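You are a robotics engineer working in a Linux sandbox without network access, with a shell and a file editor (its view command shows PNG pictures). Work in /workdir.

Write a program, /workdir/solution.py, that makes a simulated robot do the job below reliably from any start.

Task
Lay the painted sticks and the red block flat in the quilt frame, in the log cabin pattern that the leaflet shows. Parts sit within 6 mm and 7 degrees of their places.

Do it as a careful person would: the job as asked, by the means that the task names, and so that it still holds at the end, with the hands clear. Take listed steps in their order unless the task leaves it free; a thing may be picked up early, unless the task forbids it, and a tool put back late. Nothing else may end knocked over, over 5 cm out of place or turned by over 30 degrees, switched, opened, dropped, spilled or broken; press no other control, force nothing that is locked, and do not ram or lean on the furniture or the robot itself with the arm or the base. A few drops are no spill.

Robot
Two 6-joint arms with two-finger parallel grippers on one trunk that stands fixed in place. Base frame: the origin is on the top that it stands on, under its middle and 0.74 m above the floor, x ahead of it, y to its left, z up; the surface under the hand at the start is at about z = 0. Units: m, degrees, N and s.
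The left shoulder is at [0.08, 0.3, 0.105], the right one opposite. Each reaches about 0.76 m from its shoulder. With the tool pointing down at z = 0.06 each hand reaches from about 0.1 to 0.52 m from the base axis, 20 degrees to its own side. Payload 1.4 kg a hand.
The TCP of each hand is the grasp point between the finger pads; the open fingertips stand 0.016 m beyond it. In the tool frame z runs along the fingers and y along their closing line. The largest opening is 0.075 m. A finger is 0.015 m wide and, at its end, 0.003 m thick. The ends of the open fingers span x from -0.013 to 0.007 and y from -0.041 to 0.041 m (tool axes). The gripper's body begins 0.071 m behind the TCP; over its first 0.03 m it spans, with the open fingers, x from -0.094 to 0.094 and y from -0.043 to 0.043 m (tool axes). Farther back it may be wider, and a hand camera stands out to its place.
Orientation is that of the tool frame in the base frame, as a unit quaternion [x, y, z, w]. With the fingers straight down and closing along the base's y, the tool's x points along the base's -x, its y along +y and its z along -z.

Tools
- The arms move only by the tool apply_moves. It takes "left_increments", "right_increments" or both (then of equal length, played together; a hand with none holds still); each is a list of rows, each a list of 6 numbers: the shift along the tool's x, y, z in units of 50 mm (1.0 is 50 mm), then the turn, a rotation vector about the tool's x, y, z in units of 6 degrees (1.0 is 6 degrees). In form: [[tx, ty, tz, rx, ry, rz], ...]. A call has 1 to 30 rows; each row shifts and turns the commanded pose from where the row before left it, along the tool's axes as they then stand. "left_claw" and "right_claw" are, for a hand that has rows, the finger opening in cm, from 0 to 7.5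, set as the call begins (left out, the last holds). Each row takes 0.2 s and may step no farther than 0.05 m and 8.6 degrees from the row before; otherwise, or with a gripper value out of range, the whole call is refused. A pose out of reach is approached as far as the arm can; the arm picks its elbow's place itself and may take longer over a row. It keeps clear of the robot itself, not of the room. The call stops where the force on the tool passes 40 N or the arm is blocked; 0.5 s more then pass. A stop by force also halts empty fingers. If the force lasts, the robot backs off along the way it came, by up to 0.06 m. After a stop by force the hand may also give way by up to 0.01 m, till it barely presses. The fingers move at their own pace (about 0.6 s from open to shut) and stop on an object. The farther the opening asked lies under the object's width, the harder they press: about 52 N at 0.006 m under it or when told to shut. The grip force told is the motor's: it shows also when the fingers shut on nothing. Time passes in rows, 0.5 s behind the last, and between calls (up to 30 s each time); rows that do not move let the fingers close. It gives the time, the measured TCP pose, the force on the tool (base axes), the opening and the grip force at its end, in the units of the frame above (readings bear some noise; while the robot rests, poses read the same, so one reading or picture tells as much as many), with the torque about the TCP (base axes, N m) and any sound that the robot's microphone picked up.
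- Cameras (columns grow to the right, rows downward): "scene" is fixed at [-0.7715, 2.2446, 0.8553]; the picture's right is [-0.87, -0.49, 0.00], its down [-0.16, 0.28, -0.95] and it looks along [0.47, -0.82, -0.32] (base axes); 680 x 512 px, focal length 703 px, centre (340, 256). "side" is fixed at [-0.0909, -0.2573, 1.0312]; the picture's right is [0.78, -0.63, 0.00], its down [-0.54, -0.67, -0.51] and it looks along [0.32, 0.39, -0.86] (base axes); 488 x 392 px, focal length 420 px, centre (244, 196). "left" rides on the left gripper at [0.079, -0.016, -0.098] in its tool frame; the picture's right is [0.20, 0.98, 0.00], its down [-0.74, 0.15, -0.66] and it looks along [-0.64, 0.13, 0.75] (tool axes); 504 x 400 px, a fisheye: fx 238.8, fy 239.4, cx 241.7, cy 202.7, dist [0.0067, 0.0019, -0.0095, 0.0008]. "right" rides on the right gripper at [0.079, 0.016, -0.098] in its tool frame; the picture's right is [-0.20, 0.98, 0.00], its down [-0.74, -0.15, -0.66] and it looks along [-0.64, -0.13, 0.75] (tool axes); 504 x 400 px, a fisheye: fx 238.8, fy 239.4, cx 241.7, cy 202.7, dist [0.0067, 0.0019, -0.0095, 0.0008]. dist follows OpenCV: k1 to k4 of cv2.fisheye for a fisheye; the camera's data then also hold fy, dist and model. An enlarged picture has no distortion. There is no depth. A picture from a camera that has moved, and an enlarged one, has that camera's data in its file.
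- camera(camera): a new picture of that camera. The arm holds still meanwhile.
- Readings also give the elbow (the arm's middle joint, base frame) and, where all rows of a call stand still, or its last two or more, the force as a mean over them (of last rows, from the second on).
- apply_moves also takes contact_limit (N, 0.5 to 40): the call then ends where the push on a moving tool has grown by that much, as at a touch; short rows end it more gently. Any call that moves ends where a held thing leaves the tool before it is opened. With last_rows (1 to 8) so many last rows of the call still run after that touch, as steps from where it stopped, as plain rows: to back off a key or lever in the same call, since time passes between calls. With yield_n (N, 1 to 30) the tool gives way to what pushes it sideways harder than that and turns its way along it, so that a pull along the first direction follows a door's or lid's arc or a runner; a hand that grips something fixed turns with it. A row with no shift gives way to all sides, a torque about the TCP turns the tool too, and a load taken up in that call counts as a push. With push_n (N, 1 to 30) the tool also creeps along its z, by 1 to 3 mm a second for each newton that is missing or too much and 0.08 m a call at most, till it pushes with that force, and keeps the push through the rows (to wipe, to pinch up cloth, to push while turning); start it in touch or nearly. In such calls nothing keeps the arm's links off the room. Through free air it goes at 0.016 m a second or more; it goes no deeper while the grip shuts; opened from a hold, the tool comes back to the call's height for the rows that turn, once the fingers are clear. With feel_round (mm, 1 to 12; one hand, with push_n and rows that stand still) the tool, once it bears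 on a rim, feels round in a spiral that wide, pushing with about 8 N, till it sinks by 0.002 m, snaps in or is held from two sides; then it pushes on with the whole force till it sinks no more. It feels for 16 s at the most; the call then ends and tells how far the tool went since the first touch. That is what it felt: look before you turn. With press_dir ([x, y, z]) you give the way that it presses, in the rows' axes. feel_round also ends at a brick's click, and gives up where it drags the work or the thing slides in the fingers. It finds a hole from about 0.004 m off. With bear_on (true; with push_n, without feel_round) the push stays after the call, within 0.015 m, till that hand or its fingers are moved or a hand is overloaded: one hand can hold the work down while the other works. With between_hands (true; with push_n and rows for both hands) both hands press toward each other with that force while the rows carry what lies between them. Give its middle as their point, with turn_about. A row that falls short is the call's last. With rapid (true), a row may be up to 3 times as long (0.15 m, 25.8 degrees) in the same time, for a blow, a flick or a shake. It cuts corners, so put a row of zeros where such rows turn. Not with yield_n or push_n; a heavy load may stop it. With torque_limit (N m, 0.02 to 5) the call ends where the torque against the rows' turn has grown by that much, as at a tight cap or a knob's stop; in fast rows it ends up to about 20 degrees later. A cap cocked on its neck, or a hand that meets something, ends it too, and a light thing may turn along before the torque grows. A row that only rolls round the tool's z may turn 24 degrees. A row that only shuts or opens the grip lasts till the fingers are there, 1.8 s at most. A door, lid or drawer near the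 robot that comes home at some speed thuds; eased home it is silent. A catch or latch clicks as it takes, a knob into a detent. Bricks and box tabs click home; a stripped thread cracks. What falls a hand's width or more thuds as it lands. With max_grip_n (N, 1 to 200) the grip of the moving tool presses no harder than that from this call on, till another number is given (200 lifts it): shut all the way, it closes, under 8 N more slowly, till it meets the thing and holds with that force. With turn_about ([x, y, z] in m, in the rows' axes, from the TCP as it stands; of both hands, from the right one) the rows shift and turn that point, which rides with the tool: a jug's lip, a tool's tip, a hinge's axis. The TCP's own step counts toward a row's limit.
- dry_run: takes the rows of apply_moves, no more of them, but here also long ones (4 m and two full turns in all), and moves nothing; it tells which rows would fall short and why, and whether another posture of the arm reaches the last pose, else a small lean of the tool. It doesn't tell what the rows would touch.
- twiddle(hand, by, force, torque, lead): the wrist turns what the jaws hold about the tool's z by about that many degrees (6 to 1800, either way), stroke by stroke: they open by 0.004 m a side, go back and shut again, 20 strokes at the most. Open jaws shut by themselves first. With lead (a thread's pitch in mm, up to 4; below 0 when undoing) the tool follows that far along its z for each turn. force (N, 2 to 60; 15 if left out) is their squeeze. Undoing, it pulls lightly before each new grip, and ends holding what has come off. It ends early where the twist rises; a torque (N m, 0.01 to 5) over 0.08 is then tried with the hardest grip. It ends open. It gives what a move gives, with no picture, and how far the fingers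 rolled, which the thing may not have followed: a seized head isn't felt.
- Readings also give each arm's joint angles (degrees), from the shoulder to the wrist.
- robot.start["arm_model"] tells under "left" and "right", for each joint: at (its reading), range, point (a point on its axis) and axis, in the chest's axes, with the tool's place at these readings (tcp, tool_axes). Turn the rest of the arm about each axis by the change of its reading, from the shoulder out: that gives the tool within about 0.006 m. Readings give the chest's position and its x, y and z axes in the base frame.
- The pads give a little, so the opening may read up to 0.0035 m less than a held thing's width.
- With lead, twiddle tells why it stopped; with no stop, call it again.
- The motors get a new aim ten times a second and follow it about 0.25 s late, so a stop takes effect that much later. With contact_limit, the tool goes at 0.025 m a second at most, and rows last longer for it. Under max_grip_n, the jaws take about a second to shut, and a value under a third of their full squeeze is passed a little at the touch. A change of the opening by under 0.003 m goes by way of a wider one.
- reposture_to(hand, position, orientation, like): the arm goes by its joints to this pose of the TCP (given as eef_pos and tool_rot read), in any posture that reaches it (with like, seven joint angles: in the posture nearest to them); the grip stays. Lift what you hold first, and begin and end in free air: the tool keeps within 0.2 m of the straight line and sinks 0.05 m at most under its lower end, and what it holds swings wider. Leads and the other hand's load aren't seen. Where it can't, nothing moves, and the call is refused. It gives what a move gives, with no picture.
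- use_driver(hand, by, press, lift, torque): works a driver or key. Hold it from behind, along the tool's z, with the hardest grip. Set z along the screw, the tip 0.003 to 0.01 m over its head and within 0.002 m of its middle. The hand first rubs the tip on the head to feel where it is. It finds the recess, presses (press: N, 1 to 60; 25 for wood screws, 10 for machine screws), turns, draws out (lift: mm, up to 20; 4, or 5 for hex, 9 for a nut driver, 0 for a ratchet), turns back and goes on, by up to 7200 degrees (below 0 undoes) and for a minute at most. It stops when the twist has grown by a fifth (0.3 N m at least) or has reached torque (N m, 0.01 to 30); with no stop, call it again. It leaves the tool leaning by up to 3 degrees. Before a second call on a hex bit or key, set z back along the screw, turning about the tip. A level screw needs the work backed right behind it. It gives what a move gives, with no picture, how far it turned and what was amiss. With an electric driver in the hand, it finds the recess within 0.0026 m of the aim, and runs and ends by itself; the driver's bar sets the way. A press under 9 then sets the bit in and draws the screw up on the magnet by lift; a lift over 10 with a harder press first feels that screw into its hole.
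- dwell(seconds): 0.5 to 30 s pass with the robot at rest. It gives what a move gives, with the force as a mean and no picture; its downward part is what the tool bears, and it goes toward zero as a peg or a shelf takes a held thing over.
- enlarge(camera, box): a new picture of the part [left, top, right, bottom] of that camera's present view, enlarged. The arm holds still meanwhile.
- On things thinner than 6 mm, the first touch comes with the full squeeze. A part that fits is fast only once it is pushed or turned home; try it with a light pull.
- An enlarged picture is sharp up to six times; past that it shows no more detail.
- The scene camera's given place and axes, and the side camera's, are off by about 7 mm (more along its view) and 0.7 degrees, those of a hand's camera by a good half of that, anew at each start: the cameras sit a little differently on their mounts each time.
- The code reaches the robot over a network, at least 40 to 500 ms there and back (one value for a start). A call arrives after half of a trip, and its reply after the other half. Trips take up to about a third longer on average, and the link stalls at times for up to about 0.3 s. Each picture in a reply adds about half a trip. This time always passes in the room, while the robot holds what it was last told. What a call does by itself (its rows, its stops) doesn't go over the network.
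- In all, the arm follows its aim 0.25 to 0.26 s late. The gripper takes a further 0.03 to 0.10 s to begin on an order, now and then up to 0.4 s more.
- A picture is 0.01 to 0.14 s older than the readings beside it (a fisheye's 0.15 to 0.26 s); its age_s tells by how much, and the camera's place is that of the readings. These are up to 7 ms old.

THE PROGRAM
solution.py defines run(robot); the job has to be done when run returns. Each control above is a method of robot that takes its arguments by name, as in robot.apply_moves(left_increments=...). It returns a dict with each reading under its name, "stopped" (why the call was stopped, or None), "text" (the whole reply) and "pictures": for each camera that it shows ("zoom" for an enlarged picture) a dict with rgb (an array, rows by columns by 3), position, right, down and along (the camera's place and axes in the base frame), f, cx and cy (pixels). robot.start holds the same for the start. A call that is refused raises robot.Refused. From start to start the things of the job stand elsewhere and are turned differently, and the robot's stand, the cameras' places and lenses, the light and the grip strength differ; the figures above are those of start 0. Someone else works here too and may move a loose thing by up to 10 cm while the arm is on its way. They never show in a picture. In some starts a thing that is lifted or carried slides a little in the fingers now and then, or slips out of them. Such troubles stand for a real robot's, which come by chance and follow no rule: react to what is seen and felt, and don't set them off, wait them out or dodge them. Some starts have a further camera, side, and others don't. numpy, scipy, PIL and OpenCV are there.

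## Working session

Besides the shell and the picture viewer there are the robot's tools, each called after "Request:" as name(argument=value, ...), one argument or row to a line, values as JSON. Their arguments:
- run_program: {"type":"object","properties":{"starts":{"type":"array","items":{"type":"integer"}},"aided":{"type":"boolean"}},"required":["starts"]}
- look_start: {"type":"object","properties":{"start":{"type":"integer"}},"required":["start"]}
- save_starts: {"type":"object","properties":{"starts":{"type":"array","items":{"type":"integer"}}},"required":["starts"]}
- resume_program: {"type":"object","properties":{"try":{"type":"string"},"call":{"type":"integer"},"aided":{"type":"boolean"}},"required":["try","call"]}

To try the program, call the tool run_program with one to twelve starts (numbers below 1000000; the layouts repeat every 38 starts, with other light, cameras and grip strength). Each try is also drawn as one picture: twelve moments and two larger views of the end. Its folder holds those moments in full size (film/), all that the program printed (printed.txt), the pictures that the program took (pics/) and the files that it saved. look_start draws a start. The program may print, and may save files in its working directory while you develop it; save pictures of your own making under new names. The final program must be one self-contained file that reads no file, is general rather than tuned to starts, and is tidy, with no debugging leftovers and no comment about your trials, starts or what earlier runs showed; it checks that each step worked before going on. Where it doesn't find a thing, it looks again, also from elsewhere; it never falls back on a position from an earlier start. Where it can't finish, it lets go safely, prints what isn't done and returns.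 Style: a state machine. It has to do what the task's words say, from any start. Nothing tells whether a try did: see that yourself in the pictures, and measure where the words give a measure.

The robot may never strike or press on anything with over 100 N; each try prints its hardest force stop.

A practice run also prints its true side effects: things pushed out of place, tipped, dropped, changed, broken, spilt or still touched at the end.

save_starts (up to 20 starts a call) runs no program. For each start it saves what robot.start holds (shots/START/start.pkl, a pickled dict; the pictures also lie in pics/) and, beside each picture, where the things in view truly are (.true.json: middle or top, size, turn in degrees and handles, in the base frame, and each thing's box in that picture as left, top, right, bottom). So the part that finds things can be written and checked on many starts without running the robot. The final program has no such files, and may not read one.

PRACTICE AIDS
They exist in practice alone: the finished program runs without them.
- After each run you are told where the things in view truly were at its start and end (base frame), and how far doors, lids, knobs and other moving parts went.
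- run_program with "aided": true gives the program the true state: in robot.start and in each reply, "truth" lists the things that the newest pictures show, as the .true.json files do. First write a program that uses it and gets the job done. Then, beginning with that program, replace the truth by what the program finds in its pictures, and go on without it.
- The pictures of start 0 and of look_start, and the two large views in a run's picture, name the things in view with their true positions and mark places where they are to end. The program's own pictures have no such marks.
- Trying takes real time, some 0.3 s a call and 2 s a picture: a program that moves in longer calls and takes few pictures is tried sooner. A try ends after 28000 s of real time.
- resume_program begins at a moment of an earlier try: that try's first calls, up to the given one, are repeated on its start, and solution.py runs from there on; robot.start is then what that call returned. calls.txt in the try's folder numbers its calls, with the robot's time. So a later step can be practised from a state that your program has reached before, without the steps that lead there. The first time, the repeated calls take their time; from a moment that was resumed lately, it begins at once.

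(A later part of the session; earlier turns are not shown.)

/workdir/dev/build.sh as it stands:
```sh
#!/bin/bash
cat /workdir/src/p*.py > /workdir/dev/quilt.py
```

```bash
cd /workdir; cat src/p80_planning.py
```

```text
# --------------------------------------------------------------------------- planning

HOVER = 26 * MM
RELEASE = 7 * MM


def hand_poses(along, heading, pitch, lean, height):
    """Tool poses in a part's axes, with the lowest corner of the shut fingers at this height."""
    height = height + 6 * MM * np.abs(np.sin(pitch)) + 3 * MM * np.abs(np.sin(lean))
    return (shift(along, 0, height) @ turn(2, heading) @ turn(0, lean) @ turn(1, pitch) @ DOWN
            @ shift(0, 0, -TIP))


def grasps(part, exact):
    """Ways to hold a part, with their costs. Those that are not exact only serve to move it."""
    span = max(part.half[0] - (22 if exact else 10) * MM, 0)
    along, heading, pitch, lean, skew, depth = grid(
        np.linspace(-span, span, 7 if span > 20 * MM else 3 if span else 1),
        np.arange(0, 2 * np.pi, part.period), DEG * np.arange(-45, 46, 7.5),
        *([[0], [0], [8 * MM if part.is_block else 11 * MM]] if exact else
          [DEG * np.arange(-18, 19, 9), DEG * np.array([-16, 0, 16]), MM * np.array([7, 10, 13])]))
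    costs = ((along / 0.05) ** 2 + (pitch / 0.5) ** 2 + (lean / 0.2) ** 2 + (skew / 0.2) ** 2
             + (not exact) * ((15 * MM - depth) / (4 * MM)) ** 2)
    depth = depth + (3 * MM + part.half[1] / 2) * np.abs(np.sin(lean))
    return hand_poses(along, heading + skew, pitch, lean, part.half[2] - depth), costs


@dataclass
class Way:
    """A way into a part's slot: the end (a corner of the block) that leads, the gap that is left
    for a finger at its side, and by how much the part is turned round."""

    part: Part
    lead: np.ndarray
    gap: float
    flip: float

    @property
    def ends(self):
        """The leading and the other end, in the slot's axes."""
        return np.outer((1, -1), np.r_[self.lead, 0] * self.part.half)

    @property
    def ledges(self):
        """How high above the frame's floor the rim or the neighbour stands at each end."""
        beyond = carry(self.part.slot, self.ends + 5 * MM * np.sign(self.ends))
        return np.where(np.abs(beyond[:, :2]).max(1) > FRAME_INNER, FRAME_TOP - FRAME_FLOOR - 1 * MM, SECTION)

    @property
    def release_height(self):
        return 9.5 * MM if self.part.is_block else -1 * MM

    def stages(self, frame):
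        """The part's poses on its way in: it hovers, the leading end dips in and slides to its wall,
        the other end dips in, and it goes down."""
        (near, far), length, last = self.ledges, 2 * self.part.half[0], self.release_height
        dip = min(length / 6, 9 * MM)
        low, over = max(near - dip, 1.5 * MM), far + 4 * MM + 0.02 * length
        advance, front, back = np.array([
            (-5 * MM, near + 10 * MM, over + 14 * MM), (-5 * MM, low, over), (0, low, over),
            (0, low - 1 * MM, max(far - dip, 1.5 * MM) - 1 * MM), (0, last, last)]).T
        slope = np.arcsin((back - front) / length)
        corner = self.ends[0] - (0, 0, self.part.half[2])
        return (frame @ self.part.slot @ shift(*corner)
                @ shift(advance * self.lead[0], advance * self.lead[1] + self.gap, front)
                @ turn(1, self.lead[0] * slope) @ turn(0, -self.lead[1] * slope) @ shift(*-corner) @ turn(2, self.flip))

    def heights(self, frame, pose):
        """How high above the frame's floor the ends of the part are in this pose."""
        return carry(inv(frame @ self.part.slot) @ pose @ turn(2, -self.flip), self.ends)[:, 2]


@dataclass
class Pick:
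    """A way to take a part: the tool's pose in the part's axes and the opening to come with."""

    arm: Arm
    grasp: np.ndarray
    opening: float
    direct: bool


class Planner:
    """Chooses among sampled hand poses by reach and clearance; after failures it chooses less strictly."""

    def __init__(self, world, use):
        self.world, self.use, self.random = world, use, np.random.default_rng(0)
        self.whim, self.failures = 0, []

    def costs(self, arm, poses, opening, *ignored):
        """Dear near a joint's end, an obstacle or a pose that has failed; infinite where the tool cannot be."""
        tools = poses.reshape(-1, 4, 4)
        readings = arm.model.readings_for(tools)
        room = arm.kinematics.room(readings)
        gaps = np.zeros(len(room))
        openings = np.broadcast_to(opening, poses.shape[:-2]).ravel()
        reachable = np.flatnonzero(room > 0)
        for first in range(0, len(reachable), 1000):
            some = reachable[first:first + 1000]
            gaps[some] = self.world.clearance(arm, readings[some], openings[some], *ignored)
        costs = (8 * DEG / (np.abs(room) + 4 * DEG)) ** 2 + (4 * MM / np.maximum(gaps, 0.5 * MM)) ** 2
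        for failed in (tool for culprit, tool in self.failures if culprit is arm):
            apart = ((tools - failed) ** 2).sum(1)
            costs += np.exp(-apart[:, 3] / 0.06 ** 2) * (2 + 4 * np.exp(-apart[:, :3].sum(1) / 0.15))
        return np.where(gaps > 0.7 * MM, costs, np.inf).reshape(poses.shape[:-2])

    def ranked(self, costs, count):
        """Indices of the cheapest finite costs."""
        costs = costs + self.whim * self.random.random(costs.shape)
        order = np.argsort(costs, axis=None)[:count]
        return [np.unravel_index(index, costs.shape) for index in order if np.isfinite(costs.flat[index])]

    def permitted(self, arm, pose):
        """Whether the robot lets the arm come down to this pose, once the other arm is out of the way."""
        self.use(arm)
        goal = arm.model.readings_for(pose)
        above = [arm.tucked(end * (0.6, 1, 1, 1, 1, 1)) for end in (arm.readings, goal)]
        return arm.allows(np.array([*above, arm.raised(goal, HOVER), goal]))

    def pick_costs(self, arm, part, tools):
        """The cost of coming down on the part with each tool pose, and the best opening for it.
        The fingers must be free all the way from that opening to the part's sides."""
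        openings = 2 * part.half[1] + MM * np.array([8, 12, 17])
        free = arm.kinematics.room(arm.model.readings_for(shift(z=HOVER) @ tools)) > -2 * DEG
        free[free] = np.isfinite(self.costs(arm, tools[free], 2 * part.half[1] + 1 * MM, part))
        costs = np.full((len(tools), len(openings)), np.inf)
        costs[free] = self.costs(arm, np.repeat(tools[free, None], len(openings), 1), openings)
        blocked_before = np.isinf(costs[:, 1]) & np.isinf(costs[:, 0])
        costs[blocked_before] = np.inf
        return costs.min(1), openings[costs.argmin(1)]

    def ways_in(self, part):
        """The ways into the part's slot, with their costs.
        It is cheaper to press towards where the frame stood at first, so that it does not wander."""
        gaps = [gap for gap in MM * np.array([12, 26, 42]) if gap < self.world.leeway(part) - 20 * MM] or [0.0]
        ways = [Way(part, np.array(lead), gap, flip) for gap in gaps for flip in np.arange(0, 2 * np.pi, part.period)
                for lead in itertools.product((-1, 1), (-1, 1) if part.is_block else (0,))]
        astray = (inv(self.world.frame.pose @ part.slot) @ self.world.frame_home @ part.slot)[:2, 3]
        return ways, np.array([60 * way.gap + 0.5 * (way.lead @ astray < -5 * MM) for way in ways])

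    def slot_costs(self, arm, part, held_by):
        """The cost of laying the part, for each way in (rows) and each grasp (columns)."""
        ways, costs = self.ways_in(part)
        stages = np.array([way.stages(self.world.frame.pose)[[0, 2, 4]] for way in ways])
        tools = stages[:, :, None] @ held_by
        return costs[:, None] + self.costs(arm, tools, 2 * part.half[1] + RELEASE, part).max(1)

    def way_in(self, arm, part, grasp):
        """The best way in that the robot permits with this grasp, or None."""
        ways, _ = self.ways_in(part)
        for index, _ in self.ranked(self.slot_costs(arm, part, grasp[None]), 6):
            if self.permitted(arm, ways[index].stages(self.world.frame.pose)[-1] @ grasp):
                return ways[index]

    def direct_pick(self, part):
        """A grasp with which one arm can both take the part and lay it."""
        held_by, base_costs = grasps(part, exact=True)
        costs, openings = zip(*(self.pick_costs(arm, part, part.pose @ held_by) for arm in self.world.arms))
        costs = np.array(costs) + base_costs
        for arm, row in zip(self.world.arms, costs):
            if np.isfinite(row).any():
                row[np.isfinite(row)] += self.slot_costs(arm, part, held_by[np.isfinite(row)]).min(0)
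        for side, index in self.ranked(np.where(costs < 14 + 4 * self.whim, costs, np.inf), 8):
            arm, grasp = self.world.arms[side], held_by[index]
            if self.permitted(arm, part.pose @ grasp) and self.way_in(arm, part, grasp):
                return Pick(arm, grasp, openings[side][index], True)

    def relay_pick(self, part):
        """A grasp with which an arm can take the part to a handier spot."""
        held_by, base_costs = grasps(part, exact=False)
        costs, openings = zip(*(self.pick_costs(arm, part, part.pose @ held_by) for arm in self.world.arms))
        for side, index in self.ranked(np.array(costs) + base_costs, 60)[::4]:
            arm, grasp = self.world.arms[side], held_by[index]
            if self.permitted(arm, part.pose @ grasp) and self.spot(arm, part, grasp) is not None:
                return Pick(arm, grasp, openings[side][index], False)

    def spot(self, arm, part, grasp):
        """A free spot where the arm can put the part down, and from which it can then be laid."""
        world = self.world
        x, y, yaw = grid(np.arange(0.1, 0.5, 0.02), np.arange(-0.45, 0.65, 0.02), DEG * np.arange(0, 360, 15))
        spots = flat_pose(x, y, yaw)
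        spots[:, 2, 3] = world.floor(spots[:, :3, 3]) + part.rest
        room = distances(carry(spots, spine(part, 13)), world.solids(arm, part), FAR + part.half[1]).min(1) - part.half[1]
        spots, room = spots[room > 12 * MM], room[room > 12 * MM]
        costs = self.reach_costs(arm, spots @ grasp) + 300 * np.maximum(21 * MM - room, 0)
        costs += 3 * np.linalg.norm(spots[:, :2, 3] - world.frame.pose[:2, 3], axis=1)
        costs += 40 * np.maximum(0.19 - np.linalg.norm(spots[:, :2, 3], axis=1), 0)
        spots, costs = spots[np.isfinite(costs)], costs[np.isfinite(costs)]
        held_by, base_costs = grasps(part, exact=True)
        onward = np.full(len(spots), 30.0)
        for other in world.arms:
            laying = self.slot_costs(other, part, held_by).min(0) + base_costs
            for index, in self.ranked(laying, 60)[::3]:
                onward = np.minimum(onward, laying[index] + self.reach_costs(other, spots @ held_by[index]))
        best = np.array(self.ranked(costs + onward, 200), int).ravel()
        costs = (costs + onward)[best] + self.costs(arm, spots[best] @ grasp, 2 * part.half[1] + RELEASE, part)
        return next((spot for index in self.ranked(costs, 30)[::3]
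                     if self.permitted(arm, (spot := spots[best[index]]) @ grasp)), None)

    def reach_costs(self, arm, tools):
        """A quick cost from reach alone, keeping away from the arm's base."""
        room = arm.kinematics.room(arm.model.readings_for(shift(z=HOVER) @ tools))
        free = (room > 2 * DEG) & (np.linalg.norm(tools[:, :2, 3] - arm.kinematics.base, axis=1) > 0.2)
        return np.where(free, (14 * DEG / (np.abs(room) + 4 * DEG)) ** 2, np.inf)

    def shove(self, part, start, end, headings, leans=(0,), ignored=()):
        """An arm and two tool poses that take its shut fingertips from start to end (poses of the tips)."""
        heading, pitch, lean = grid(headings, DEG * np.arange(-45, 46, 15), leans)
        tools = np.array([start, end])[:, None] @ hand_poses(0, heading, pitch, lean, 0)
        costs = np.array([self.costs(arm, tools[0], SHUT, *ignored) + self.costs(arm, tools[1], SHUT, part, *ignored)
                          for arm in self.world.arms]) + (pitch / 0.5) ** 2 + (lean / 0.2) ** 2
        for side, index in self.ranked(costs, 10):
            arm = self.world.arms[side]
            if self.permitted(arm, tools[1, index]):
                return arm, tools[:, index]
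        raise Trouble(f"no hand can push the {part.name}")

    def tug(self, part):
        """An arm, and the tool poses with which its shut fingers draw the part to a handier place."""
        centre = part.pose[:3, 3]
        arm = min(self.world.arms, key=lambda arm: abs(np.linalg.norm(centre[:2] - arm.kinematics.base) - 0.36))
        bearing, length = grid(DEG * np.arange(0, 360, 15), np.arange(0.03, 0.14, 0.025))
        moves = np.linspace(0, 1, 6)[:, None] * (length * [np.cos(bearing), np.sin(bearing), 0 * length]).T[:, None]
        sweep = carry(part.pose, spine(part)) + moves[:, :, None]
        room = distances(sweep, self.world.solids(arm, part), 21 * MM + part.half[1]).min(-1) - part.half[1]
        reach = np.linalg.norm((centre + moves[:, -1])[:, :2] - arm.kinematics.base, axis=1)
        costs = 100 * np.maximum(np.abs(reach - 0.36) - 0.14, 0) - 150 * room[:, -1] + 5 * length
        costs[room.min(1) < np.minimum(room[:, 0], 6 * MM) - 1 * MM] = np.inf
        ways = moves[:, -1] / length[:, None]
        edges = (part.half[:2] / (np.abs(ways @ part.pose[:3, :2]) + 1e-9)).min(1)
        # Best hook the fingertips behind the part; failing that, bear on its top.
        for behind, count in [(edges + 9 * MM, 6), (0 * edges, 20), (5 * MM - edges, 20)]:
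            for index, in self.ranked(costs, count):
                tips = centre + moves[index] - behind[index] * ways[index] + (0, 0, part.half[2] - 9 * MM)
                tools = self.stroke(arm, part, tips)
                if tools is not None:
                    return arm, tools
        raise Trouble("no hand can get at it")

    def stroke(self, arm, part, tips):
        """Tool poses that take the shut fingertips through these points, leaning no more than they must."""
        x, y = (tips[:, :2] - arm.kinematics.base).T
        tilts, rolls = grid(DEG * np.array([-40, -20, 0, 20, 40]), DEG * np.arange(-90, 91, 30))
        pitches = DEG * np.arange(0, 68, 4)
        tools = ((shift(*tips.T) @ turn(2, np.arctan2(y, x)))[:, None] @ turn(1, -pitches) @ DOWN
                 @ (turn(0, tilts) @ turn(2, rolls))[:, None, None] @ shift(0, 0, -TIP))
        costs = self.costs(arm, tools, SHUT, part) + 4 * pitches
        for best, in self.ranked(costs.min(2).max(1) + 3 * np.abs(tilts), 1):
            return tools[best, np.arange(len(tips)), costs[best].argmin(1)]

    def outlooks(self, arm, count=1500):
        """Sampled postures that hold the camera well above the table and clear of everything."""
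        azimuth, out, height, pitch, tilt, roll = self.random.uniform(
            (-105 * DEG, 0.19, 0.1, -40 * DEG, -22 * DEG, -108 * DEG), (105 * DEG, 0.45, 0.27, 10 * DEG, 22 * DEG, 108 * DEG),
            (count, 6)).T
        readings = arm.kinematics.inverse(shift(*arm.kinematics.base) @ turn(2, azimuth) @ shift(out, 0, height)
                                          @ turn(1, pitch) @ turn(0, tilt) @ DOWN @ turn(2, roll))
        readings = readings[arm.kinematics.room(readings) > 2 * DEG]
        return readings[self.world.clearance(arm, readings, OPEN) > 22 * MM]

    def over(self, pose, current):
        """An arm (the current one if it is handy) and a tool pose that points at a place."""
        options = []
        for arm in self.world.arms:
            x, y = pose[:2, 3] - arm.kinematics.base
            tools = shift(*pose[:3, 3]) @ turn(2, np.arctan2(y, x)) @ turn(1, DEG * np.arange(30, -46, -15)) @ DOWN
            costs = self.costs(arm, shift(z=2 * HOVER) @ tools, OPEN) + 3 * (1 + tools[:, 2, 2]) + 2 * (arm is not current)
            options.append((costs.min(), arm, tools[costs.argmin()]))
        return min(options, key=lambda option: option[0])[1:]

    def nearby(self, arm, tool, count=300):
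        """Sampled postures some way above a tool pose, with what it costs to stray to each."""
        strays = self.random.normal(size=(count, 6)) * self.random.random((count, 1))
        readings = arm.raised(arm.model.readings_for(tool) + strays * DEG * np.array([6, 0, 8, 12, 8, 15]),
                              self.random.uniform(0.04, 0.13, count))
        fine = np.flatnonzero(arm.kinematics.room(readings) > 0)
        if len(fine):
            fine = fine[self.world.room(arm, readings[fine], arm.opening if arm.held else OPEN) > 15 * MM]
        if len(fine) < 5:
            return (outlooks := self.outlooks(arm)), np.zeros(len(outlooks))
        return readings[fine], np.linalg.norm(strays[fine], axis=1)
```

```bash
cd /workdir; cat src/p90_job.py
```

```text
# --------------------------------------------------------------------------- the job

def likeness_of(postures, posture, scale):
    """How much alike the views from these postures are to that from one of them, from 0 to 1."""
    return np.exp(-(((postures - posture) / (scale * DEG * np.array([40, 40, 50, 40, 25, 70]))) ** 2).sum(1))


class Job:
    """The state machine: each state is a method that gives the next state, or None at the end."""

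    ROUNDS_PER_PART = 16
    MOST_TROUBLES = 60

    def __init__(self, robot):
        self.robot = robot
        self.arms = [Arm(robot, hand) for hand in ("left", "right")]
        self.world = World(self.arms)
        self.scout, self.planner = Scout(self.world), Planner(self.world, self.use)
        self.arm, self.part, self.pick = None, None, None
        self.shots, self.frame_sightings, self.charted = [], [], False
        self.rounds, self.tries, self.pushes, self.troubles = 0, 0, 0, 0

    def run(self, state):
        while state:
            try:
                state = state()
            except (Trouble, self.robot.Refused) as trouble:
                print(f"{self.part.name if self.part else 'survey'}: {trouble}")
                self.troubles += 1
                state = self.recover if self.troubles < self.MOST_TROUBLES else self.finish if state != self.finish else None

    # ----- moving and looking

    def travel(self, arm, goal, opening=None):
        arm.follow(self.world.route(arm, goal, max(arm.opening, opening or 0.0)), opening)
        arm.resync()

    def park(self, arm):
        """Fold the arm away, as far to its own side as there is room."""
        if arm.rest is arm.readings and self.shots:
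            return
        outward = np.sign(arm.kinematics.base[1])
        goals = np.array([arm.tucked(np.r_[outward * azimuth * DEG, np.zeros(5)]) for azimuth in (40, 20, 0)])
        free = self.world.clearance(arm, goals, OPEN) > 22 * MM
        self.travel(arm, goals[free.argmax() if free.any() else -1])
        arm.rest = arm.readings

    def use(self, arm):
        if self.arm not in (None, arm):
            self.park(self.arm)
        self.arm = arm

    def look(self):
        shot = self.arm.look(self.world.robot_solids(self.arm))
        return shot, shot.picture()

    def looks_at(self, points, tool, count):
        """Look at these points from good places above a tool pose, a different one each time."""
        arm = self.arm
        postures, strays = self.planner.nearby(arm, tool)
        quality = self.scout.view_quality(arm, postures, points, arm.opening if arm.held else OPEN)
        costs = 12 * (quality == 0).mean(1) - 5 * quality.mean(1) + 0.3 * strays
        for _ in range(count):
            best, = self.planner.ranked(costs, 1)[0]
            costs += 3 * likeness_of(postures, postures[best], 0.35)
            with contextlib.suppress(NoWay):
                self.travel(arm, postures[best], None if arm.held else OPEN)
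            yield self.look()

    def tour(self, arm, points, needs, count, decay=0.3):
        """Take pictures from ever new postures, each showing most of what still needs seeing."""
        self.use(arm)
        postures = self.planner.outlooks(arm)
        quality = self.scout.view_quality(arm, postures, points, arm.opening if arm.held else OPEN)
        novelty = np.ones(len(postures))
        for _ in range(count):
            way = np.abs(postures - arm.readings).max(1)
            best = np.argmax(quality @ needs * novelty / (4 + way))
            novelty *= 1 - likeness_of(postures, postures[best], 1.0)
            with contextlib.suppress(NoWay):
                self.travel(arm, postures[best], None if arm.held else OPEN)
                needs *= decay ** (1.5 * quality[best])
            yield self.look()

    def table_points(self):
        x, y = grid(np.arange(0.02, 0.72, 0.04), np.arange(-1, 1, 0.04))
        points = np.c_[x, y, np.full(len(x), 0.4)]
        return points[self.world.borders(points) > -0.3] * (1, 1, 0)

    def frame_points(self):
        return carry(self.world.frame.pose, self.world.frame.outlines[0].points[::4])

    # ----- states: getting to know the table and the arms

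    def begin(self):
        for arm in self.arms:
            arm.anchor()
            self.park(arm)
        return self.survey

    def survey(self):
        """Look round the table, and find the frame roughly."""
        points = self.table_points()
        needs = np.ones(len(points))
        for arm in self.arms:
            self.shots += [shot for shot, _ in self.tour(arm, points, needs, 6)]
        sightings = [each for shot in self.shots if (each := self.scout.sight_frame(shot, shot.picture(), True))]
        if not sightings:
            raise Trouble("the frame is not to be seen")
        self.scout.place_frame(max(sightings, key=lambda each: each.merit).pose)
        return self.calibrate

    def calibrate(self):
        """See the frame from many postures, and work out each arm's errors from that."""
        points, models = self.frame_points(), [arm.model for arm in self.arms]
        for arm in self.arms[::-1]:
            self.shots += [shot for shot, _ in self.tour(arm, points, np.ones(len(points)), 7, decay=1)]
            arm.model.find_fingertips([shot for shot in self.shots if shot.model is arm.model])
        for rough in (True, False):
            self.frame_sightings = [each for shot in self.shots
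                                    if (each := self.scout.sight_frame(shot, shot.picture(), rough))]
            if any(sum(each.shot.model is model for each in self.frame_sightings) < 3 for model in models):
                raise Trouble("the frame shows in too few pictures")
            calibrate(models, self.frame_sightings)
        self.world.frame_home = None
        self.scout.place_frame(self.frame_sightings[-1].pose)
        return self.chart

    def chart(self):
        """Find the leaflet, the trays and the parts, and refine the calibration on the parts."""
        world, scout = self.world, self.scout
        self.find_furniture()
        points = self.table_points()
        needs = np.ones(len(points))
        for shot in self.shots:
            arm = next(arm for arm in self.arms if arm.model is shot.model)
            needs *= 0.3 ** scout.view_quality(arm, shot.readings[None], points, OPEN)[0]
        for arm in self.arms:
            self.shots += [shot for shot, _ in self.tour(arm, points, needs, 4)]
        self.find_furniture()
        for shot in self.shots:
            for sighting in scout.sight_parts(shot, shot.picture(), world.parts):
                sighting.thing.sightings.append(sighting)
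        landmarks = [each for part in world.parts for each in scout.believe(part) if each.range < 0.4]
        calibrate([arm.model for arm in self.arms], self.frame_sightings + landmarks)
        for part in world.parts:
            scout.believe(part)
        scout.place_frame(self.frame_sightings[-1].pose)
        world.trays = find_trays(self.shots)
        self.charted = True
        return self.choose

    def find_furniture(self):
        self.world.leaflet, self.world.trays = find_leaflet(self.shots), find_trays(self.shots)

    # ----- states: one part after the other

    def choose(self):
        """Decide what the next part in the leaflet's order needs."""
        world = self.world
        if not world.loose():
            return self.finish
        part = world.loose()[0]
        if part is not self.part:
            self.part, self.rounds, self.pushes = part, 0, 0
            self.planner.whim, self.planner.failures = 0, []
        self.rounds += 1
        if self.rounds > self.ROUNDS_PER_PART:
            return self.finish
        if part.pose is None:
            return self.search
        return self.check if world.in_lane(part, part.pose) else self.plan

    def plan(self):
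        """Find a way to take the part."""
        part, self.pushes = self.part, 0
        self.pick = self.planner.direct_pick(part) or self.planner.relay_pick(part)
        return self.approach if self.pick else self.drag

    def search(self):
        """Look for the part all over the table."""
        points = self.table_points()
        needs = np.ones(len(points))
        for arm in sorted(self.arms, key=lambda arm: arm is not self.arm):
            for shot, picture in self.tour(arm, points, needs, 8):
                if self.part in self.scout.scan(shot, picture):
                    return self.choose
        raise Trouble("it is not to be seen")

    def confirm(self, tool):
        """Look at the part from above a tool pose; tells whether it lies about where it was thought."""
        part, was = self.part, self.part.pose
        corners = carry(was, box_corners(part.half + 8 * MM))
        if not any(part in self.scout.scan(shot, picture) or self.scout.track_part(shot, picture, part, was)
                   for shot, picture in self.looks_at(np.vstack([corners, carry(was, spine(part, 4))]), tool, 2)):
            self.scout.doubt(part)
            return False
        part.pose = part.pose @ turn(2, wrap(yaw_of(inv(was) @ part.pose), part.period) - yaw_of(inv(was) @ part.pose))
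        return np.abs(carry(part.pose, spine(part)) - carry(was, spine(part))).max() < 12 * MM

    def approach(self):
        """Make sure of where the part lies, and that the fingers have room beside it."""
        part, pick = self.part, self.pick
        self.use(pick.arm)
        if not self.confirm(part.pose @ pick.grasp):
            return self.choose
        (cost,), (pick.opening,) = self.planner.pick_costs(pick.arm, part, (part.pose @ pick.grasp)[None])
        return self.grasp if cost < 16 else self.choose

    def grasp(self):
        """Come down on the part, shut the fingers and lift it."""
        arm, part = self.arm, self.part
        goal = part.pose @ self.pick.grasp
        self.travel(arm, arm.raised(arm.model.readings_for(goal), HOVER), self.pick.opening)
        arm.settle(shift(z=15 * MM) @ goal)
        if arm.settle(goal, 3 * MM, 0.04)[2] > 4 * MM:
            raise Trouble("the fingers came down on something")
        arm.set_fingers(SHUT)
        if not -4 * MM < arm.opening - 2 * part.half[1] < 1.3 * MM:
            raise Trouble(f"the fingers shut to {arm.opening / MM:.0f} mm, which is not its width")
        arm.held, arm.hold, part.sightings = part, squared(part, inv(arm.tool) @ part.pose), []
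        self.tries = 0
        arm.follow(arm.raised(arm.readings, HOVER + 6 * MM), speed=0.06)
        if not self.scout.track_hold(arm, self.look()[1]):
            print(f"{part.name}: it does not show clearly in the fingers")
        return self.bring if self.pick.direct else self.put_down

    def put_down(self):
        """Lay the held part on a free spot, to take it anew from there."""
        arm, part = self.arm, self.part
        spot = self.planner.spot(arm, part, inv(arm.hold))
        if spot is None:
            raise Trouble("there is no free spot for it")
        self.travel(arm, arm.model.readings_for(shift(z=HOVER) @ spot @ inv(arm.hold)))
        self.scout.track_hold(arm, self.look()[1])
        if arm.go(shift(z=0.5 * MM) @ spot @ inv(arm.hold))[2] > 6 * MM:
            raise Trouble("it came down on something")
        self.let_go()
        part.pose = flat_pose(*part.pose[:2, 3], yaw_of(part.pose), spot[2, 3])
        return self.choose

    def let_go(self):
        arm = self.arm
        part, arm.held = arm.held, None
        part.pose = arm.tool @ arm.hold
        arm.set_fingers(2 * part.half[1] + RELEASE)
        arm.go(shift(z=HOVER) @ arm.tool)

    def bring(self):
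        """Carry the part over the frame, and see where that stands now."""
        arm, part = self.arm, self.part
        way = self.planner.way_in(arm, part, inv(arm.hold))
        if way is None:
            return self.put_down
        tool = way.stages(self.world.frame.pose)[1] @ inv(arm.hold)
        if any(self.scout.track_frame(*view) for view in self.looks_at(self.frame_points(), tool, 2)):
            return self.insert
        return self.find_frame

    def find_frame(self):
        """Look for the frame round its last place."""
        x, y = grid(*[np.linspace(-0.2, 0.2, 9)] * 2)
        points = carry(self.world.frame.pose, np.c_[x, y, 0 * x])
        for shot, picture in self.tour(self.arm, points, np.ones(len(points)), 5, decay=0.7):
            if self.scout.track_frame(shot, picture):
                return self.bring if self.arm.held else self.choose
        raise Trouble("the frame is not to be seen")

    def insert(self):
        """Work the part in between its neighbours, and let it go when it is down."""
        arm, part, world, scout = self.arm, self.part, self.world, self.scout
        way = self.planner.way_in(arm, part, inv(arm.hold))
        if way is None:
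            return self.put_down
        hover = way.stages(world.frame.pose)[0] @ inv(arm.hold)
        self.travel(arm, arm.model.readings_for(hover))
        shot, picture = self.look()
        scout.track_hold(arm, picture)
        if not scout.track_frame(shot, picture):
            raise Trouble("the frame does not show below it")
        frame = world.frame.pose
        tools = way.stages(frame) @ inv(arm.hold)
        if np.linalg.norm(tools[0, :3, 3] - hover[:3, 3]) > 12 * MM:
            return self.bring
        goal = way.heights(frame, tools[1] @ arm.hold)[0]
        arm.settle(shift(z=way.ledges[0] + 4 * MM - goal) @ tools[1])
        arm.settle(tools[1], 3 * MM, 0.02)
        if way.heights(frame, arm.tool @ arm.hold)[0] > (goal + 2 * way.ledges[0]) / 3:
            raise Trouble("its first end did not dip in")
        # Stay pressed to the wall while the other end dips, then ease off, or friction holds the part up.
        lead = (frame @ part.slot)[:3, :2] * way.lead
        reach = np.abs(way.lead) * 4.5 * MM
        arm.go(shift(*lead @ reach) @ tools[2], speed=0.012)
        wall = reach + lead.T @ arm.go(shift(*lead @ reach) @ tools[3], speed=0.012)
        arm.go(shift(*lead @ (wall - 0.5 * MM)) @ tools[4], speed=0.015)
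        scout.track_hold(arm, self.look()[1])
        if np.any(way.heights(frame, arm.tool @ arm.hold) > (way.ledges + way.release_height) / 2 + 1.5 * MM):
            raise Trouble("it did not go down")
        self.let_go()
        part.pose = frame @ part.slot @ shift(y=way.gap)
        self.pushes = 0
        return self.press if part.is_block else self.check

    def check(self):
        """See how the part lies in the frame."""
        part, world, scout = self.part, self.world, self.scout
        expected = inv(world.frame.pose) @ part.pose
        points = np.vstack([carry(part.pose, box_corners(part.half + 8 * MM)), self.frame_points()[::4]])
        arm, tool = self.planner.over(part.pose, self.arm)
        self.use(arm)
        framed = False
        for shot, picture in self.looks_at(points, tool, 3):
            if scout.track_frame(shot, picture):
                framed = True
                if scout.track_part(shot, picture, part, world.frame.pose @ expected) or part in scout.scan(shot, picture):
                    break
        else:
            part.pose, part.sightings = None, []
            if not framed:
                return self.find_frame
            raise Trouble("it does not show in the frame")
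        part.sightings = []
        _, gap, height, roll, pitch, yaw = world.offset(part, part.pose)
        if not world.in_lane(part, part.pose) or self.pushes > 4:
            return self.plan
        if height + abs(pitch) * part.half[0] + abs(roll) * part.half[1] > 4 * MM:
            return self.press if self.pushes < 2 else self.plan
        if gap + abs(yaw) * part.half[0] > (2 + self.pushes) * MM and not part.is_block:
            return self.push
        world.set_laid(world.laid + [part])
        return self.choose

    def press(self):
        """Press the part down with the shut fingers, where it stands highest."""
        part = self.part
        self.pushes += 1
        points = carry(part.pose, spine(part, 3) * 0.7 + (0, 0, part.half[2]))
        top = points[1] if part.is_block else points[points[:, 2].argmax()]
        tips = flat_pose(*top[:2], yaw_of(part.pose), FRAME_FLOOR + SECTION + 4 * MM)
        arm, (_, end) = self.planner.shove(part, shift(z=HOVER) @ tips, tips, np.arange(4) * np.pi / 2)
        self.use(arm)
        self.travel(arm, arm.model.readings_for(shift(z=HOVER) @ end), SHUT)
        arm.go(shift(z=-10 * MM) @ end, speed=0.02)
        arm.go(shift(z=HOVER) @ end)
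        part.pose = flat_pose(*part.pose[:2, 3], yaw_of(part.pose), part.slot[2, 3])
        return self.check

    def push(self):
        """Push the stick sideways against its wall with the shut fingers."""
        part, world = self.part, self.world
        self.pushes += 1
        slot, gap = world.frame.pose @ part.slot, world.offset(part, part.pose)[1]
        touch = part.half[1] + 4.2 * MM
        arm, (start, end) = self.planner.shove(part, slot @ shift(y=touch + gap + 5 * MM), slot @ shift(y=touch),
                                               (0, np.pi), DEG * np.array([-15, 0, 15]))
        self.use(arm)
        self.travel(arm, arm.model.readings_for(shift(z=HOVER) @ start), SHUT)
        if arm.settle(start, 3 * MM, 0.05)[2] > 4.5 * MM:
            raise Trouble("the fingers came down on something")
        outward = -slot[:3, 1]
        arm.go(shift(*(3.5 * MM * outward)) @ end, speed=0.015)
        back = shift(*(-3 * MM * outward)) @ end
        arm.go([back, shift(z=HOVER) @ back])
        part.pose = slot
        return self.check

    def drag(self):
        """Draw a part that no hand can grasp where it lies to a place where one can."""
        part = self.part
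        arm, tools = self.planner.tug(part)
        self.use(arm)
        if not self.confirm(tools[0]):
            return self.choose
        arm, tools = self.planner.tug(part)
        self.use(arm)
        self.travel(arm, arm.raised(arm.model.readings_for(tools[0]), HOVER), SHUT)
        arm.go(tools[0], speed=0.03)
        arm.go(tools[1:], speed=0.04)
        arm.follow(arm.raised(arm.readings, HOVER + 6 * MM), speed=0.06)
        start, end = carry(tools[[0, -1]], [(0, 0, TIP)])[:, 0]
        part.pose, part.sightings = shift(*(end - start)) @ part.pose, []
        self.confirm(tools[-1])
        return self.choose

    # ----- states: troubles and the end

    def recover(self):
        """Lift the hand clear, and go on from what it then holds."""
        arm = self.arm
        self.planner.whim += 1
        if arm:
            self.planner.failures.append((arm, arm.tool))
            if arm.held and arm.opening < 2 * arm.held.half[1] - 6 * MM:
                arm.held.pose, arm.held = None, None
            if not arm.held and 6 * MM < arm.opening < 50 * MM:
                arm.set_fingers(arm.opening + 4 * MM)
            if arm.tool[2, 3] < 0.06:
                arm.follow(arm.raised(arm.readings, HOVER), speed=0.06)
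            arm.anchor()
        if not self.charted:
            return self.survey
        if arm.held:
            self.rounds, self.tries = self.rounds + 1, self.tries + 1
            self.scout.track_hold(arm, self.look()[1])
            if self.rounds <= self.ROUNDS_PER_PART:
                return self.bring if self.tries % 3 else self.put_down
            return self.finish
        return self.choose

    def finish(self):
        """Clear the hands away and tell what is left undone."""
        if self.arm and self.arm.held:
            self.put_down()
        if self.arm:
            self.park(self.arm)
        left = [part.name for part in self.world.loose()]
        print("Not laid: " + ", ".join(left) if left else "All parts lie in the frame.")


def run(robot):
    job = Job(robot)
    job.run(job.begin)
```

```bash
cd /workdir; cat dev/devkit.py dev/sub.py dev/sum.py dev/lg.sh dev/show.py dev/ofs.py dev/t26.py
```

```text
"""dev wrapper: logs states, calls, fits; pickles the job for resuming."""
import os,sys,time,pickle,json,traceback
os.environ['OMP_NUM_THREADS']=os.environ['OPENBLAS_NUM_THREADS']='1'
import numpy as np,cv2
cv2.setNumThreads(1)
import quilt as Q
from quilt import *
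np.set_printoptions(precision=1,suppress=True,linewidth=200)
U=np.r_[[1e3]*3,[1/DEG]*3]
class G: calls=0;clock=0;f=None;looks=0;truth={};job=None;dir='.'
def log(*a):
    if G.f: print(*a,file=G.f,flush=True)
class Rob:
    def __init__(s,r): s.r=r;s.start=r.start;s.Refused=r.Refused
    def __getattr__(s,n):
        def f(**k):
            r=getattr(s.r,n)(**k);G.calls+=1;G.clock=r.get('clock',G.clock)
            if r.get('truth'): G.truth={t['name']:t for t in r['truth']}
            if r.get('stopped'): log('   STOP',G.calls,r['stopped'])
            if n=='dry_run' and 'would fall' in r['text']: log('   dry',r['text'][:150].replace('\n',' '))
            t=r.get('text','')
            for line in t.split('\n'):
                if 'out of reach' in line and n!='dry_run': log('   SHORT',G.calls,line[line.index(':')+1:][:150],'q',r.get(line.split()[0]+'_joint angles'))
                if 'sound' in line or 'heard' in line or 'thud' in line: log('   SOUND',G.calls,line[:150])
            G.last=r
            return r
        return f
RGB={}
class P(pickle.Pickler):
    def persistent_id(s,o):
        if isinstance(o,Rob): return ('robot',)
        if isinstance(o,np.ndarray) and o.nbytes>150000:
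            if id(o) not in RGB:
                f=os.path.abspath(f'st/a{len(RGB)}.npy');np.save(f,o);RGB[id(o)]=(f,o)
            return ('npy',RGB[id(o)][0])
def load(f,robot=None):
    C={}
    class UP(pickle.Unpickler):
        def persistent_load(s,p):
            if p[0]=='robot': return robot
            if p[1] not in C:
                C[p[1]]=np.load(p[1]) if p[0]=='npy' else cv2.imread(p[1])[...,::-1].copy();RGB[id(C[p[1]])]=(p[1],C[p[1]])
            return C[p[1]]
    return UP(open(f,'rb')).load()
def hook(cls,name,after):
    f=getattr(cls,name)
    def g(*a,**k):
        r=f(*a,**k);after(r,*a,**k);return r
    setattr(cls,name,g)
def install():
    def fit(r,pic,thing,guess,spread,reach,solids=()):
        if getattr(pic,'n',None) is None: return
        pic.fits.append((thing.name,np.vstack([pic.project(carry(r.pose,o.points)) for o in thing.outlines]).astype(np.float32),r.good() or len(r.visible)>4 and r.firm(.45)))
        pickle.dump(pic.fits,open(f'st/l{pic.n}.fit','wb'))
        if sys._getframe(2).f_code.co_name.startswith('track'):
            log('     fit',sys._getframe(2).f_code.co_name[6:],thing.name[:12],'d',to_vector(inv(guess)@r.pose)*U,*(('vis',r.visible,'sup',r.support) if len(r.visible)==4 else ('%.1f/%.1f'%(r.support.sum(),r.visible.sum()),'%.2f'%r.least_share,'firm' if r.firm(.45) else 'WEAK')),'str %.1f'%r.strain)
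    hook(Picture,'fit',fit)
    def look(r,job):
        r[1].n=G.calls;r[1].fits=[];cv2.imwrite(f'st/l{G.calls}.png',r[0].rgb[...,::-1]);s=r[0]
        pickle.dump(dict(hand=job.arm.hand,readings=s.readings,trend=s.trend,opening=s.opening,screens=s.screens,truth=G.truth),open(f'st/l{G.calls}.shot','wb'))
        log('   look',G.calls,job.arm.hand,'tcp',job.arm.tool[:3,3]*1e3)
    hook(Job,'look',look)
    hook(Arm,'go',lambda r,arm,*a,**k:log('   go',G.calls,sys._getframe(2).f_code.co_name,'miss',r*1e3,'F',G.last.get(arm.hand+'_wrist_force')))
    def sent(r,arm,*a,**k):
        d=(arm.aim-arm.readings)/DEG
        if abs(d).max()>2.5 or abs(d-np.clip(d,*(arm.lag(arm.readings)/DEG))).max()>.9 and arm.tool[2,3]>.045: log('   DEV',G.calls,d,'q',arm.readings/DEG)
    hook(Arm,'send',sent)
    def record(name):
        f=getattr(Arm,name)
        def g(arm,*a,**k):
            b=(arm.readings,arm.aim);c=G.clock
            try: return f(arm,*a,**k)
            finally:
                with open('moves.pkl','ab') as o: pickle.dump(dict(n=G.calls,kind=name,hand=arm.hand,q0=b[0],a0=b[1],aims=a[0] if a else None,q=arm.readings,a=arm.aim,held=bool(arm.held),z=arm.tool[2,3],load=arm.kinematics.load(arm.readings),dt=G.clock-c,F=G.last.get(arm.hand+'_wrist_force'),who=[x.name for x in traceback.extract_stack()[-6:-1]]),o)
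        setattr(Arm,name,g)
    record('send');record('anchor')
    hook(Arm,'set_fingers',lambda r,arm,o:log('   fingers',G.calls,'%.1f -> %.1f'%(o*1e3,arm.opening*1e3)))
    hook(Arm,'anchor',lambda r,arm:log('   anchor',G.calls,sys._getframe(2).f_code.co_name))
    hook(World,'offset',lambda r,w,p,q:log('   offset',r*U) if sys._getframe(2).f_code.co_name=='check' else 0)
    hook(Way,'heights',lambda r,*a:log('   heights',r*1e3,a[0].ledges*1e3))
    hook(Planner,'way_in',lambda r,*a:log('   way',r and (r.lead,r.gap,round(r.flip/DEG))) if sys._getframe(2).f_code.co_name=='insert' else 0)
STATES='plan locate nudge begin survey calibrate chart choose search approach grasp put_down bring find_frame insert check push press drag recover inspect finish'.split()
def describe(job,n):
    p=job.part;x=''
    if n in('approach','drag') and p.pose is not None:
        x=f'at {p.pose[:3,3]*1e3} yaw {yaw_of(p.pose)/DEG:.0f}'
        if n=='approach': k=job.pick;x+=f' {k.arm.hand} {"direct" if k.direct else "RELAY"} grasp {to_vector(k.grasp)[:3]*1e3} z {k.grasp[:3,2].round(2).tolist()} open {k.opening*1e3:.0f}'
    return (p.name if p else '')+' '+x
def report(job):
    T=G.truth
    if 'quilt frame' not in T: return
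    f=T['quilt frame'];y=yaw_of(job.world.frame.pose);F=flat_pose(*f['centre'][:2],y+wrap(f['yaw']*DEG-y,np.pi/2));out=[]
    for p in job.world.parts:
        if p.name in T:
            t=T[p.name];o=inv(F@p.slot)@flat_pose(*t['centre'][:2],t['yaw']*DEG,t['centre'][2]);out.append((np.linalg.norm(o[:3,3])*1e3,abs(wrap(yaw_of(o),p.period))/DEG,t['tilt']))
    log('TRUTH n',len(out),'worst mm/deg/tilt',np.max(out,0))
def main(robot,resume=None,after=None,until=None):
    os.makedirs('st',exist_ok=True);G.f=open('log.txt','w');robot=Rob(robot);install()
    if resume:
        G.calls,first,job=load(resume,robot)
    else: job,first=Job(robot),'begin'
    G.job=job
    for n in STATES:
        if hasattr(Job,n):
            def mk(n,f):
                def g(self):
                    if until and until(self,n): return None
                    log(f'{G.calls} t={G.clock:.0f} cpu={time.process_time():.0f} {n.upper()}',describe(self,n))
                    if self.charted or n in('chart','calibrate'): P(open(f'st/s{G.calls}_{n}.pkl','wb')).dump((G.calls,n,self))
                    try: r=f(self)
                    except (Trouble,robot.Refused) as e: log('   TROUBLE',e);raise
                    if n=='chart':
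                        w=self.world;log('   leaflet',w.leaflet and w.leaflet.pose[:2,3]*1e3,'trays',[(t.pose[:2,3]*1e3,(t.boxes[0][1][1]*1e3).round(),(t.boxes[1][1][1]*1e3).round()) for t in w.trays],'frame',w.frame.pose[:2,3]*1e3,[sum(e.shot.model is a.model for e in self.frame_sightings) for a in self.arms])
                        log('   seen',{p.name[0]+p.paint[:3]:(len(self.scout.believe(p)),len(p.sightings)) for p in w.parts})
                    return r
                g.__name__=n;return g
            setattr(Job,n,mk(n,getattr(Job,n)))
    try:
        if after: after(job,robot)
        else: job.run(getattr(job,first))
    except Exception: log(traceback.format_exc());raise
    finally:
        log('END',G.calls,G.clock,'laid',len(job.world.laid),'troubles',job.troubles)
    if robot.start.get('truth'): robot.camera(camera='scene');report(job)
def sub(f,a,b,n=1):
    f='/workdir/'+(f if '/' in f else next('src/'+x for x in __import__('os').listdir('/workdir/src') if x.startswith('p'+f)))
    s=open(f).read();assert s.count(a)>=1,(f,a);open(f,'w').write(s.replace(a,b) if n==0 else s.replace(a,b,n))
def between(f,a,b,new):
    f='/workdir/'+(f if '/' in f else next('src/'+x for x in __import__('os').listdir('/workdir/src') if x.startswith('p'+f)))
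    s=open(f).read();i=s.index(a);j=s.index(b,i+1) if b else len(s);open(f,'w').write(s[:i]+new+s[j:])
import sys,glob,re
for d in sorted(glob.glob('/workdir/runs/'+sys.argv[1]+'*'),key=lambda d:int(d.split('start')[-1])):
    L=open(d+'/log.txt').read().split('\n');print('==',d.split('/')[-1]);seq=[];cur=None
    ab=dict(SEARCH='S',APPROACH='a',GRASP='g',PUT_DOWN='D',BRING='b',FIND_FRAME='F',INSERT='i',CHECK='c',PUSH='p',PRESS='P',DRAG='G',RECOVER='R',INSPECT='I',SURVEY='V',CALIBRATE='K',CHART='H',NUDGE='N',LOCATE='L')
    for l in L:
        m=re.match(r'(\d+) t=(\d+) cpu=(\d+) ([A-Z_]+) ?(\w+)? ?(\w+)?',l)
        if m:
            n=m[5] and m[5][0]+m[6][:3]
            if m[4]!='CHOOSE' and n!=cur: cur=n;seq.append(f' {n}@{m[1]}:')
            seq.append(ab.get(m[4],''))
        elif 'TROUBLE' in l: seq.append('['+l.split('TROUBLE ')[1][-28:]+']')
        elif 'SHORT' in l: seq.append('<'+l.split('SHORT ')[1][:110]+'>' if len(sys.argv)>2 else '<s>')
        elif 'SOUND' in l: seq.append('<snd>')
        elif l.startswith(('END','TRUTH','Traceback')): seq.append('\n'+l)
    print(''.join(seq))
#!/bin/bash
# lg.sh RUN from to
awk -v a=$2 -v b=$3 '/^[0-9]+ t=/{n=$1} n>=a&&n<=b' /workdir/runs/$1*/log.txt | grep -v "CHOOSE" | sed 's/ cpu=[0-9]*//; s/np.float64//g; s/  */ /g; s/ stick//; s/quilt frame //' | cut -c1-${4:-170}
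import sys,pickle,glob,cv2,numpy as np
# show.py scale RUN N N RUN N ...
k=float(sys.argv[1]);ims=[]
for n in sys.argv[2:]:
    if '_' in n: d=glob.glob('/workdir/runs/'+n.replace('_','_start'))[0];tag=n;continue
    I=cv2.resize(cv2.imread(f'{d}/st/l{n}.png'),None,fx=k,fy=k,interpolation=cv2.INTER_CUBIC if k>1 else cv2.INTER_AREA)
    try: F=pickle.load(open(f'{d}/st/l{n}.fit','rb'))
    except Exception: F=[]
    for name,px,ok in F:
        if 'frame' in name: px=px[:144:2]
        for u in px[::2]:
            if np.isfinite(u).all() and abs(u).max()<2000: cv2.circle(I,tuple(int(round(x)) for x in ((u+.5)*k-.5)*16),8,(0,255,0) if ok else (0,0,255),-1,cv2.LINE_AA,4)
    cv2.putText(I,tag+' '+n,(5,18),0,.55,(0,255,255),2);ims.append(I)
c=max(1,int(1550//ims[0].shape[1]));c=min(c,len(ims))
while len(ims)%c: ims.append(0*ims[0])
cv2.imwrite('/workdir/v/a.png',np.vstack([np.hstack(ims[i:i+c]) for i in range(0,len(ims),c)]))
from lib import *
import devkit,quilt,os
def job_at(run,n):
    devkit.RGB.clear()
    d=glob.glob(f'/workdir/runs/{run}*')[0]+'/st/'
    f=max((f for f in glob.glob(d+'s*.pkl') if int(f.split('/s')[-1].split('_')[0])<=n),key=os.path.getmtime)
    return devkit.load(f)[2],d
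def shot_at(job,d,n):
    s=pickle.load(open(d+f'l{n}.shot','rb'));rgb=cv2.imread(d+f'l{n}.png')[...,::-1].copy()
    arm=next(a for a in job.arms if a.hand==s['hand']);arm.readings,arm.trend,arm.opening=s['readings'],s['trend'],s['opening']
    sh=Shot(arm.model,rgb,s['readings'],s['trend'],s['opening'],s['screens']);sh.truth=s['truth'];return arm,sh,sh.picture()
from lib import *
import collections
L=pickle.load(open('lay.pkl','rb'))
class R:
    def __init__(s,n): s.start=pickle.load(open(f'../shots/{n}/start.pkl','rb'))
Arm.allows=lambda s,w:True
def setup(s):
    r=R(s);arms=[Arm(r,h) for h in('left','right')]
    for a in arms: a.model.errors[:]=0;a.readings=a.tucked(a.readings);a.readings[0]=0
    w=World(arms);T=L[s];f=T['quilt frame'];w.frame.pose=w.frame_home=flat_pose(*f['centre'][:2],wrap(f['yaw']*DEG,np.pi/2))
    ys=[t['centre'][1] for n,t in T.items() if t['centre'][2]>.012];y0=f['centre'][1]
    w.trays=[make_tray(flat_pose(.351,y0+d,0),np.array([.158,.1395])) for d in(-.29,.29)];w.leaflet=make_leaflet(flat_pose(.54,y0,0))
    for p in w.parts:
        if p.name in T: p.pose=flat_pose(*T[p.name]['centre'][:2],T[p.name]['yaw']*DEG,T[p.name]['centre'][2])
    return w
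if __name__=='__main__':
  for s in [int(x) for x in sys.argv[1:]]:
    w=setup(s);P=Planner(w);out=[];t0=time.time()
    for p in w.parts:
        cl=lambda a:setattr(a,'link_solids',lambda q:[])
        for a in w.arms: cl(a)
        if p.pose is None:
            hb,bc=grasps(p,True);c=min((P.slot_costs(a,p,hb).min(0)+bc).min() for a in w.arms);out.append('%.0f'%c)
        else:
            r=min(np.linalg.norm(p.pose[:2,3]-a.kinematics.base) for a in w.arms);k=P.direct_pick(p)
            if k: out.append('.')
            else:
                k=P.relay_pick(p)
                if k:
                    p.pose=P.spot(k.arm,p,k.grasp);out.append(k.arm.hand[0]+('%.0f'%(r*100))+('' if P.direct_pick(p) else '?'))
                else: out.append('X%s%.0f'%(p.name[0]+p.paint[:3],r*100))
        w.set_laid(w.laid+[p])
    print(s,'%.0fs'%(time.time()-t0),' '.join(out),flush=True)
```

```bash
cd /workdir/dev; ./build.sh; sed -i 's/P=Planner(w);/P=Planner(w,lambda arm:None);/' t26.py; cat lib.py; (timeout 500 python t26.py 0 1 2 3 5 > /tmp/a.txt 2>&1 &  timeout 500 python t26.py 8 10 13 15 18 > /tmp/b.txt 2>&1; wait); cat /tmp/a.txt /tmp/b.txt
```

```text
import pickle,time,sys,json,glob
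from quilt import *
np.set_printoptions(precision=2,suppress=True,linewidth=180)
U=np.r_[[1e3]*3,[1/DEG]*3]
def ld(s): return pickle.load(open(f'/workdir/runs/008_start{s}/log.pkl','rb'))
def shots_of(D,hands=('left','right')):
    M={h:ArmModel(D['start'],h) for h in hands};S=[]
    for l in D['log']:
        if 'pic' in l and l['h'] in hands:
            m=M[l['h']];s=Shot(m,l['pic']['rgb'],m.kinematics.read(l['r'],l['h']),np.sign(l['qs'][-1]-l['qs'][-2]),l['r'][l['h']+'_finger_gap'],[]);s.l=l;S.append(s)
    return M,S
def errs(m):
    e=m.errors;return ' '.join(str(x) for x in (e[:6]/DEG,e[6:12]*U,e[13:17]/DEG,e[18:24]/DEG,e[24:]*[1e3,1e3,1e3,1/DEG,1/DEG]))
def draw(I,pic,thing,pose,col=(255,0,0),k=1):
    for o in thing.outlines:
        for u in pic.project(carry(pose,o.points)): 
            if np.isfinite(u).all(): cv2.circle(I,tuple(int(round(x)) for x in ((u+.5)*k-.5)*16),8,col,-1,cv2.LINE_AA,4)
def save(ims,cols,f='/workdir/v/a.png',scale=1):
    ims=list(ims)
    while len(ims)%cols: ims.append(np.zeros_like(ims[0]))
    M=np.vstack([np.hstack(ims[i:i+cols]) for i in range(0,len(ims),cols)])
    if scale!=1: M=cv2.resize(M,None,fx=scale,fy=scale,interpolation=cv2.INTER_AREA)
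    cv2.imwrite(f,M[...,::-1])
0 5s 1 1 . . . . . Xsbei70 . . . . . . . Xsyel74 Xrred66
1 6s 1 1 . . . . . . . . . . . . . . .
2 6s 1 1 . . . Xsblu38 . . . . . . . . . . l57
3 10s 1 1 . l55 . . . . . . . . . r38 . . l61
5 6s 1 1 . . . . . . . . . . . . . . .
8 13s 1 1 . l41 . . l30 . . . . . . . . l63 .
10 7s 1 1 . . . l39 . . . . . . . . . l63 .
13 9s 1 1 . . . . . . . Xspur19 . . r34 . . . .
15 4s 1 1 . . . . . . . . . . . . . . Xrred68
18 14s 1 1 . . r42 . l64 . . . Xlpin71 . r55 . . . .
```

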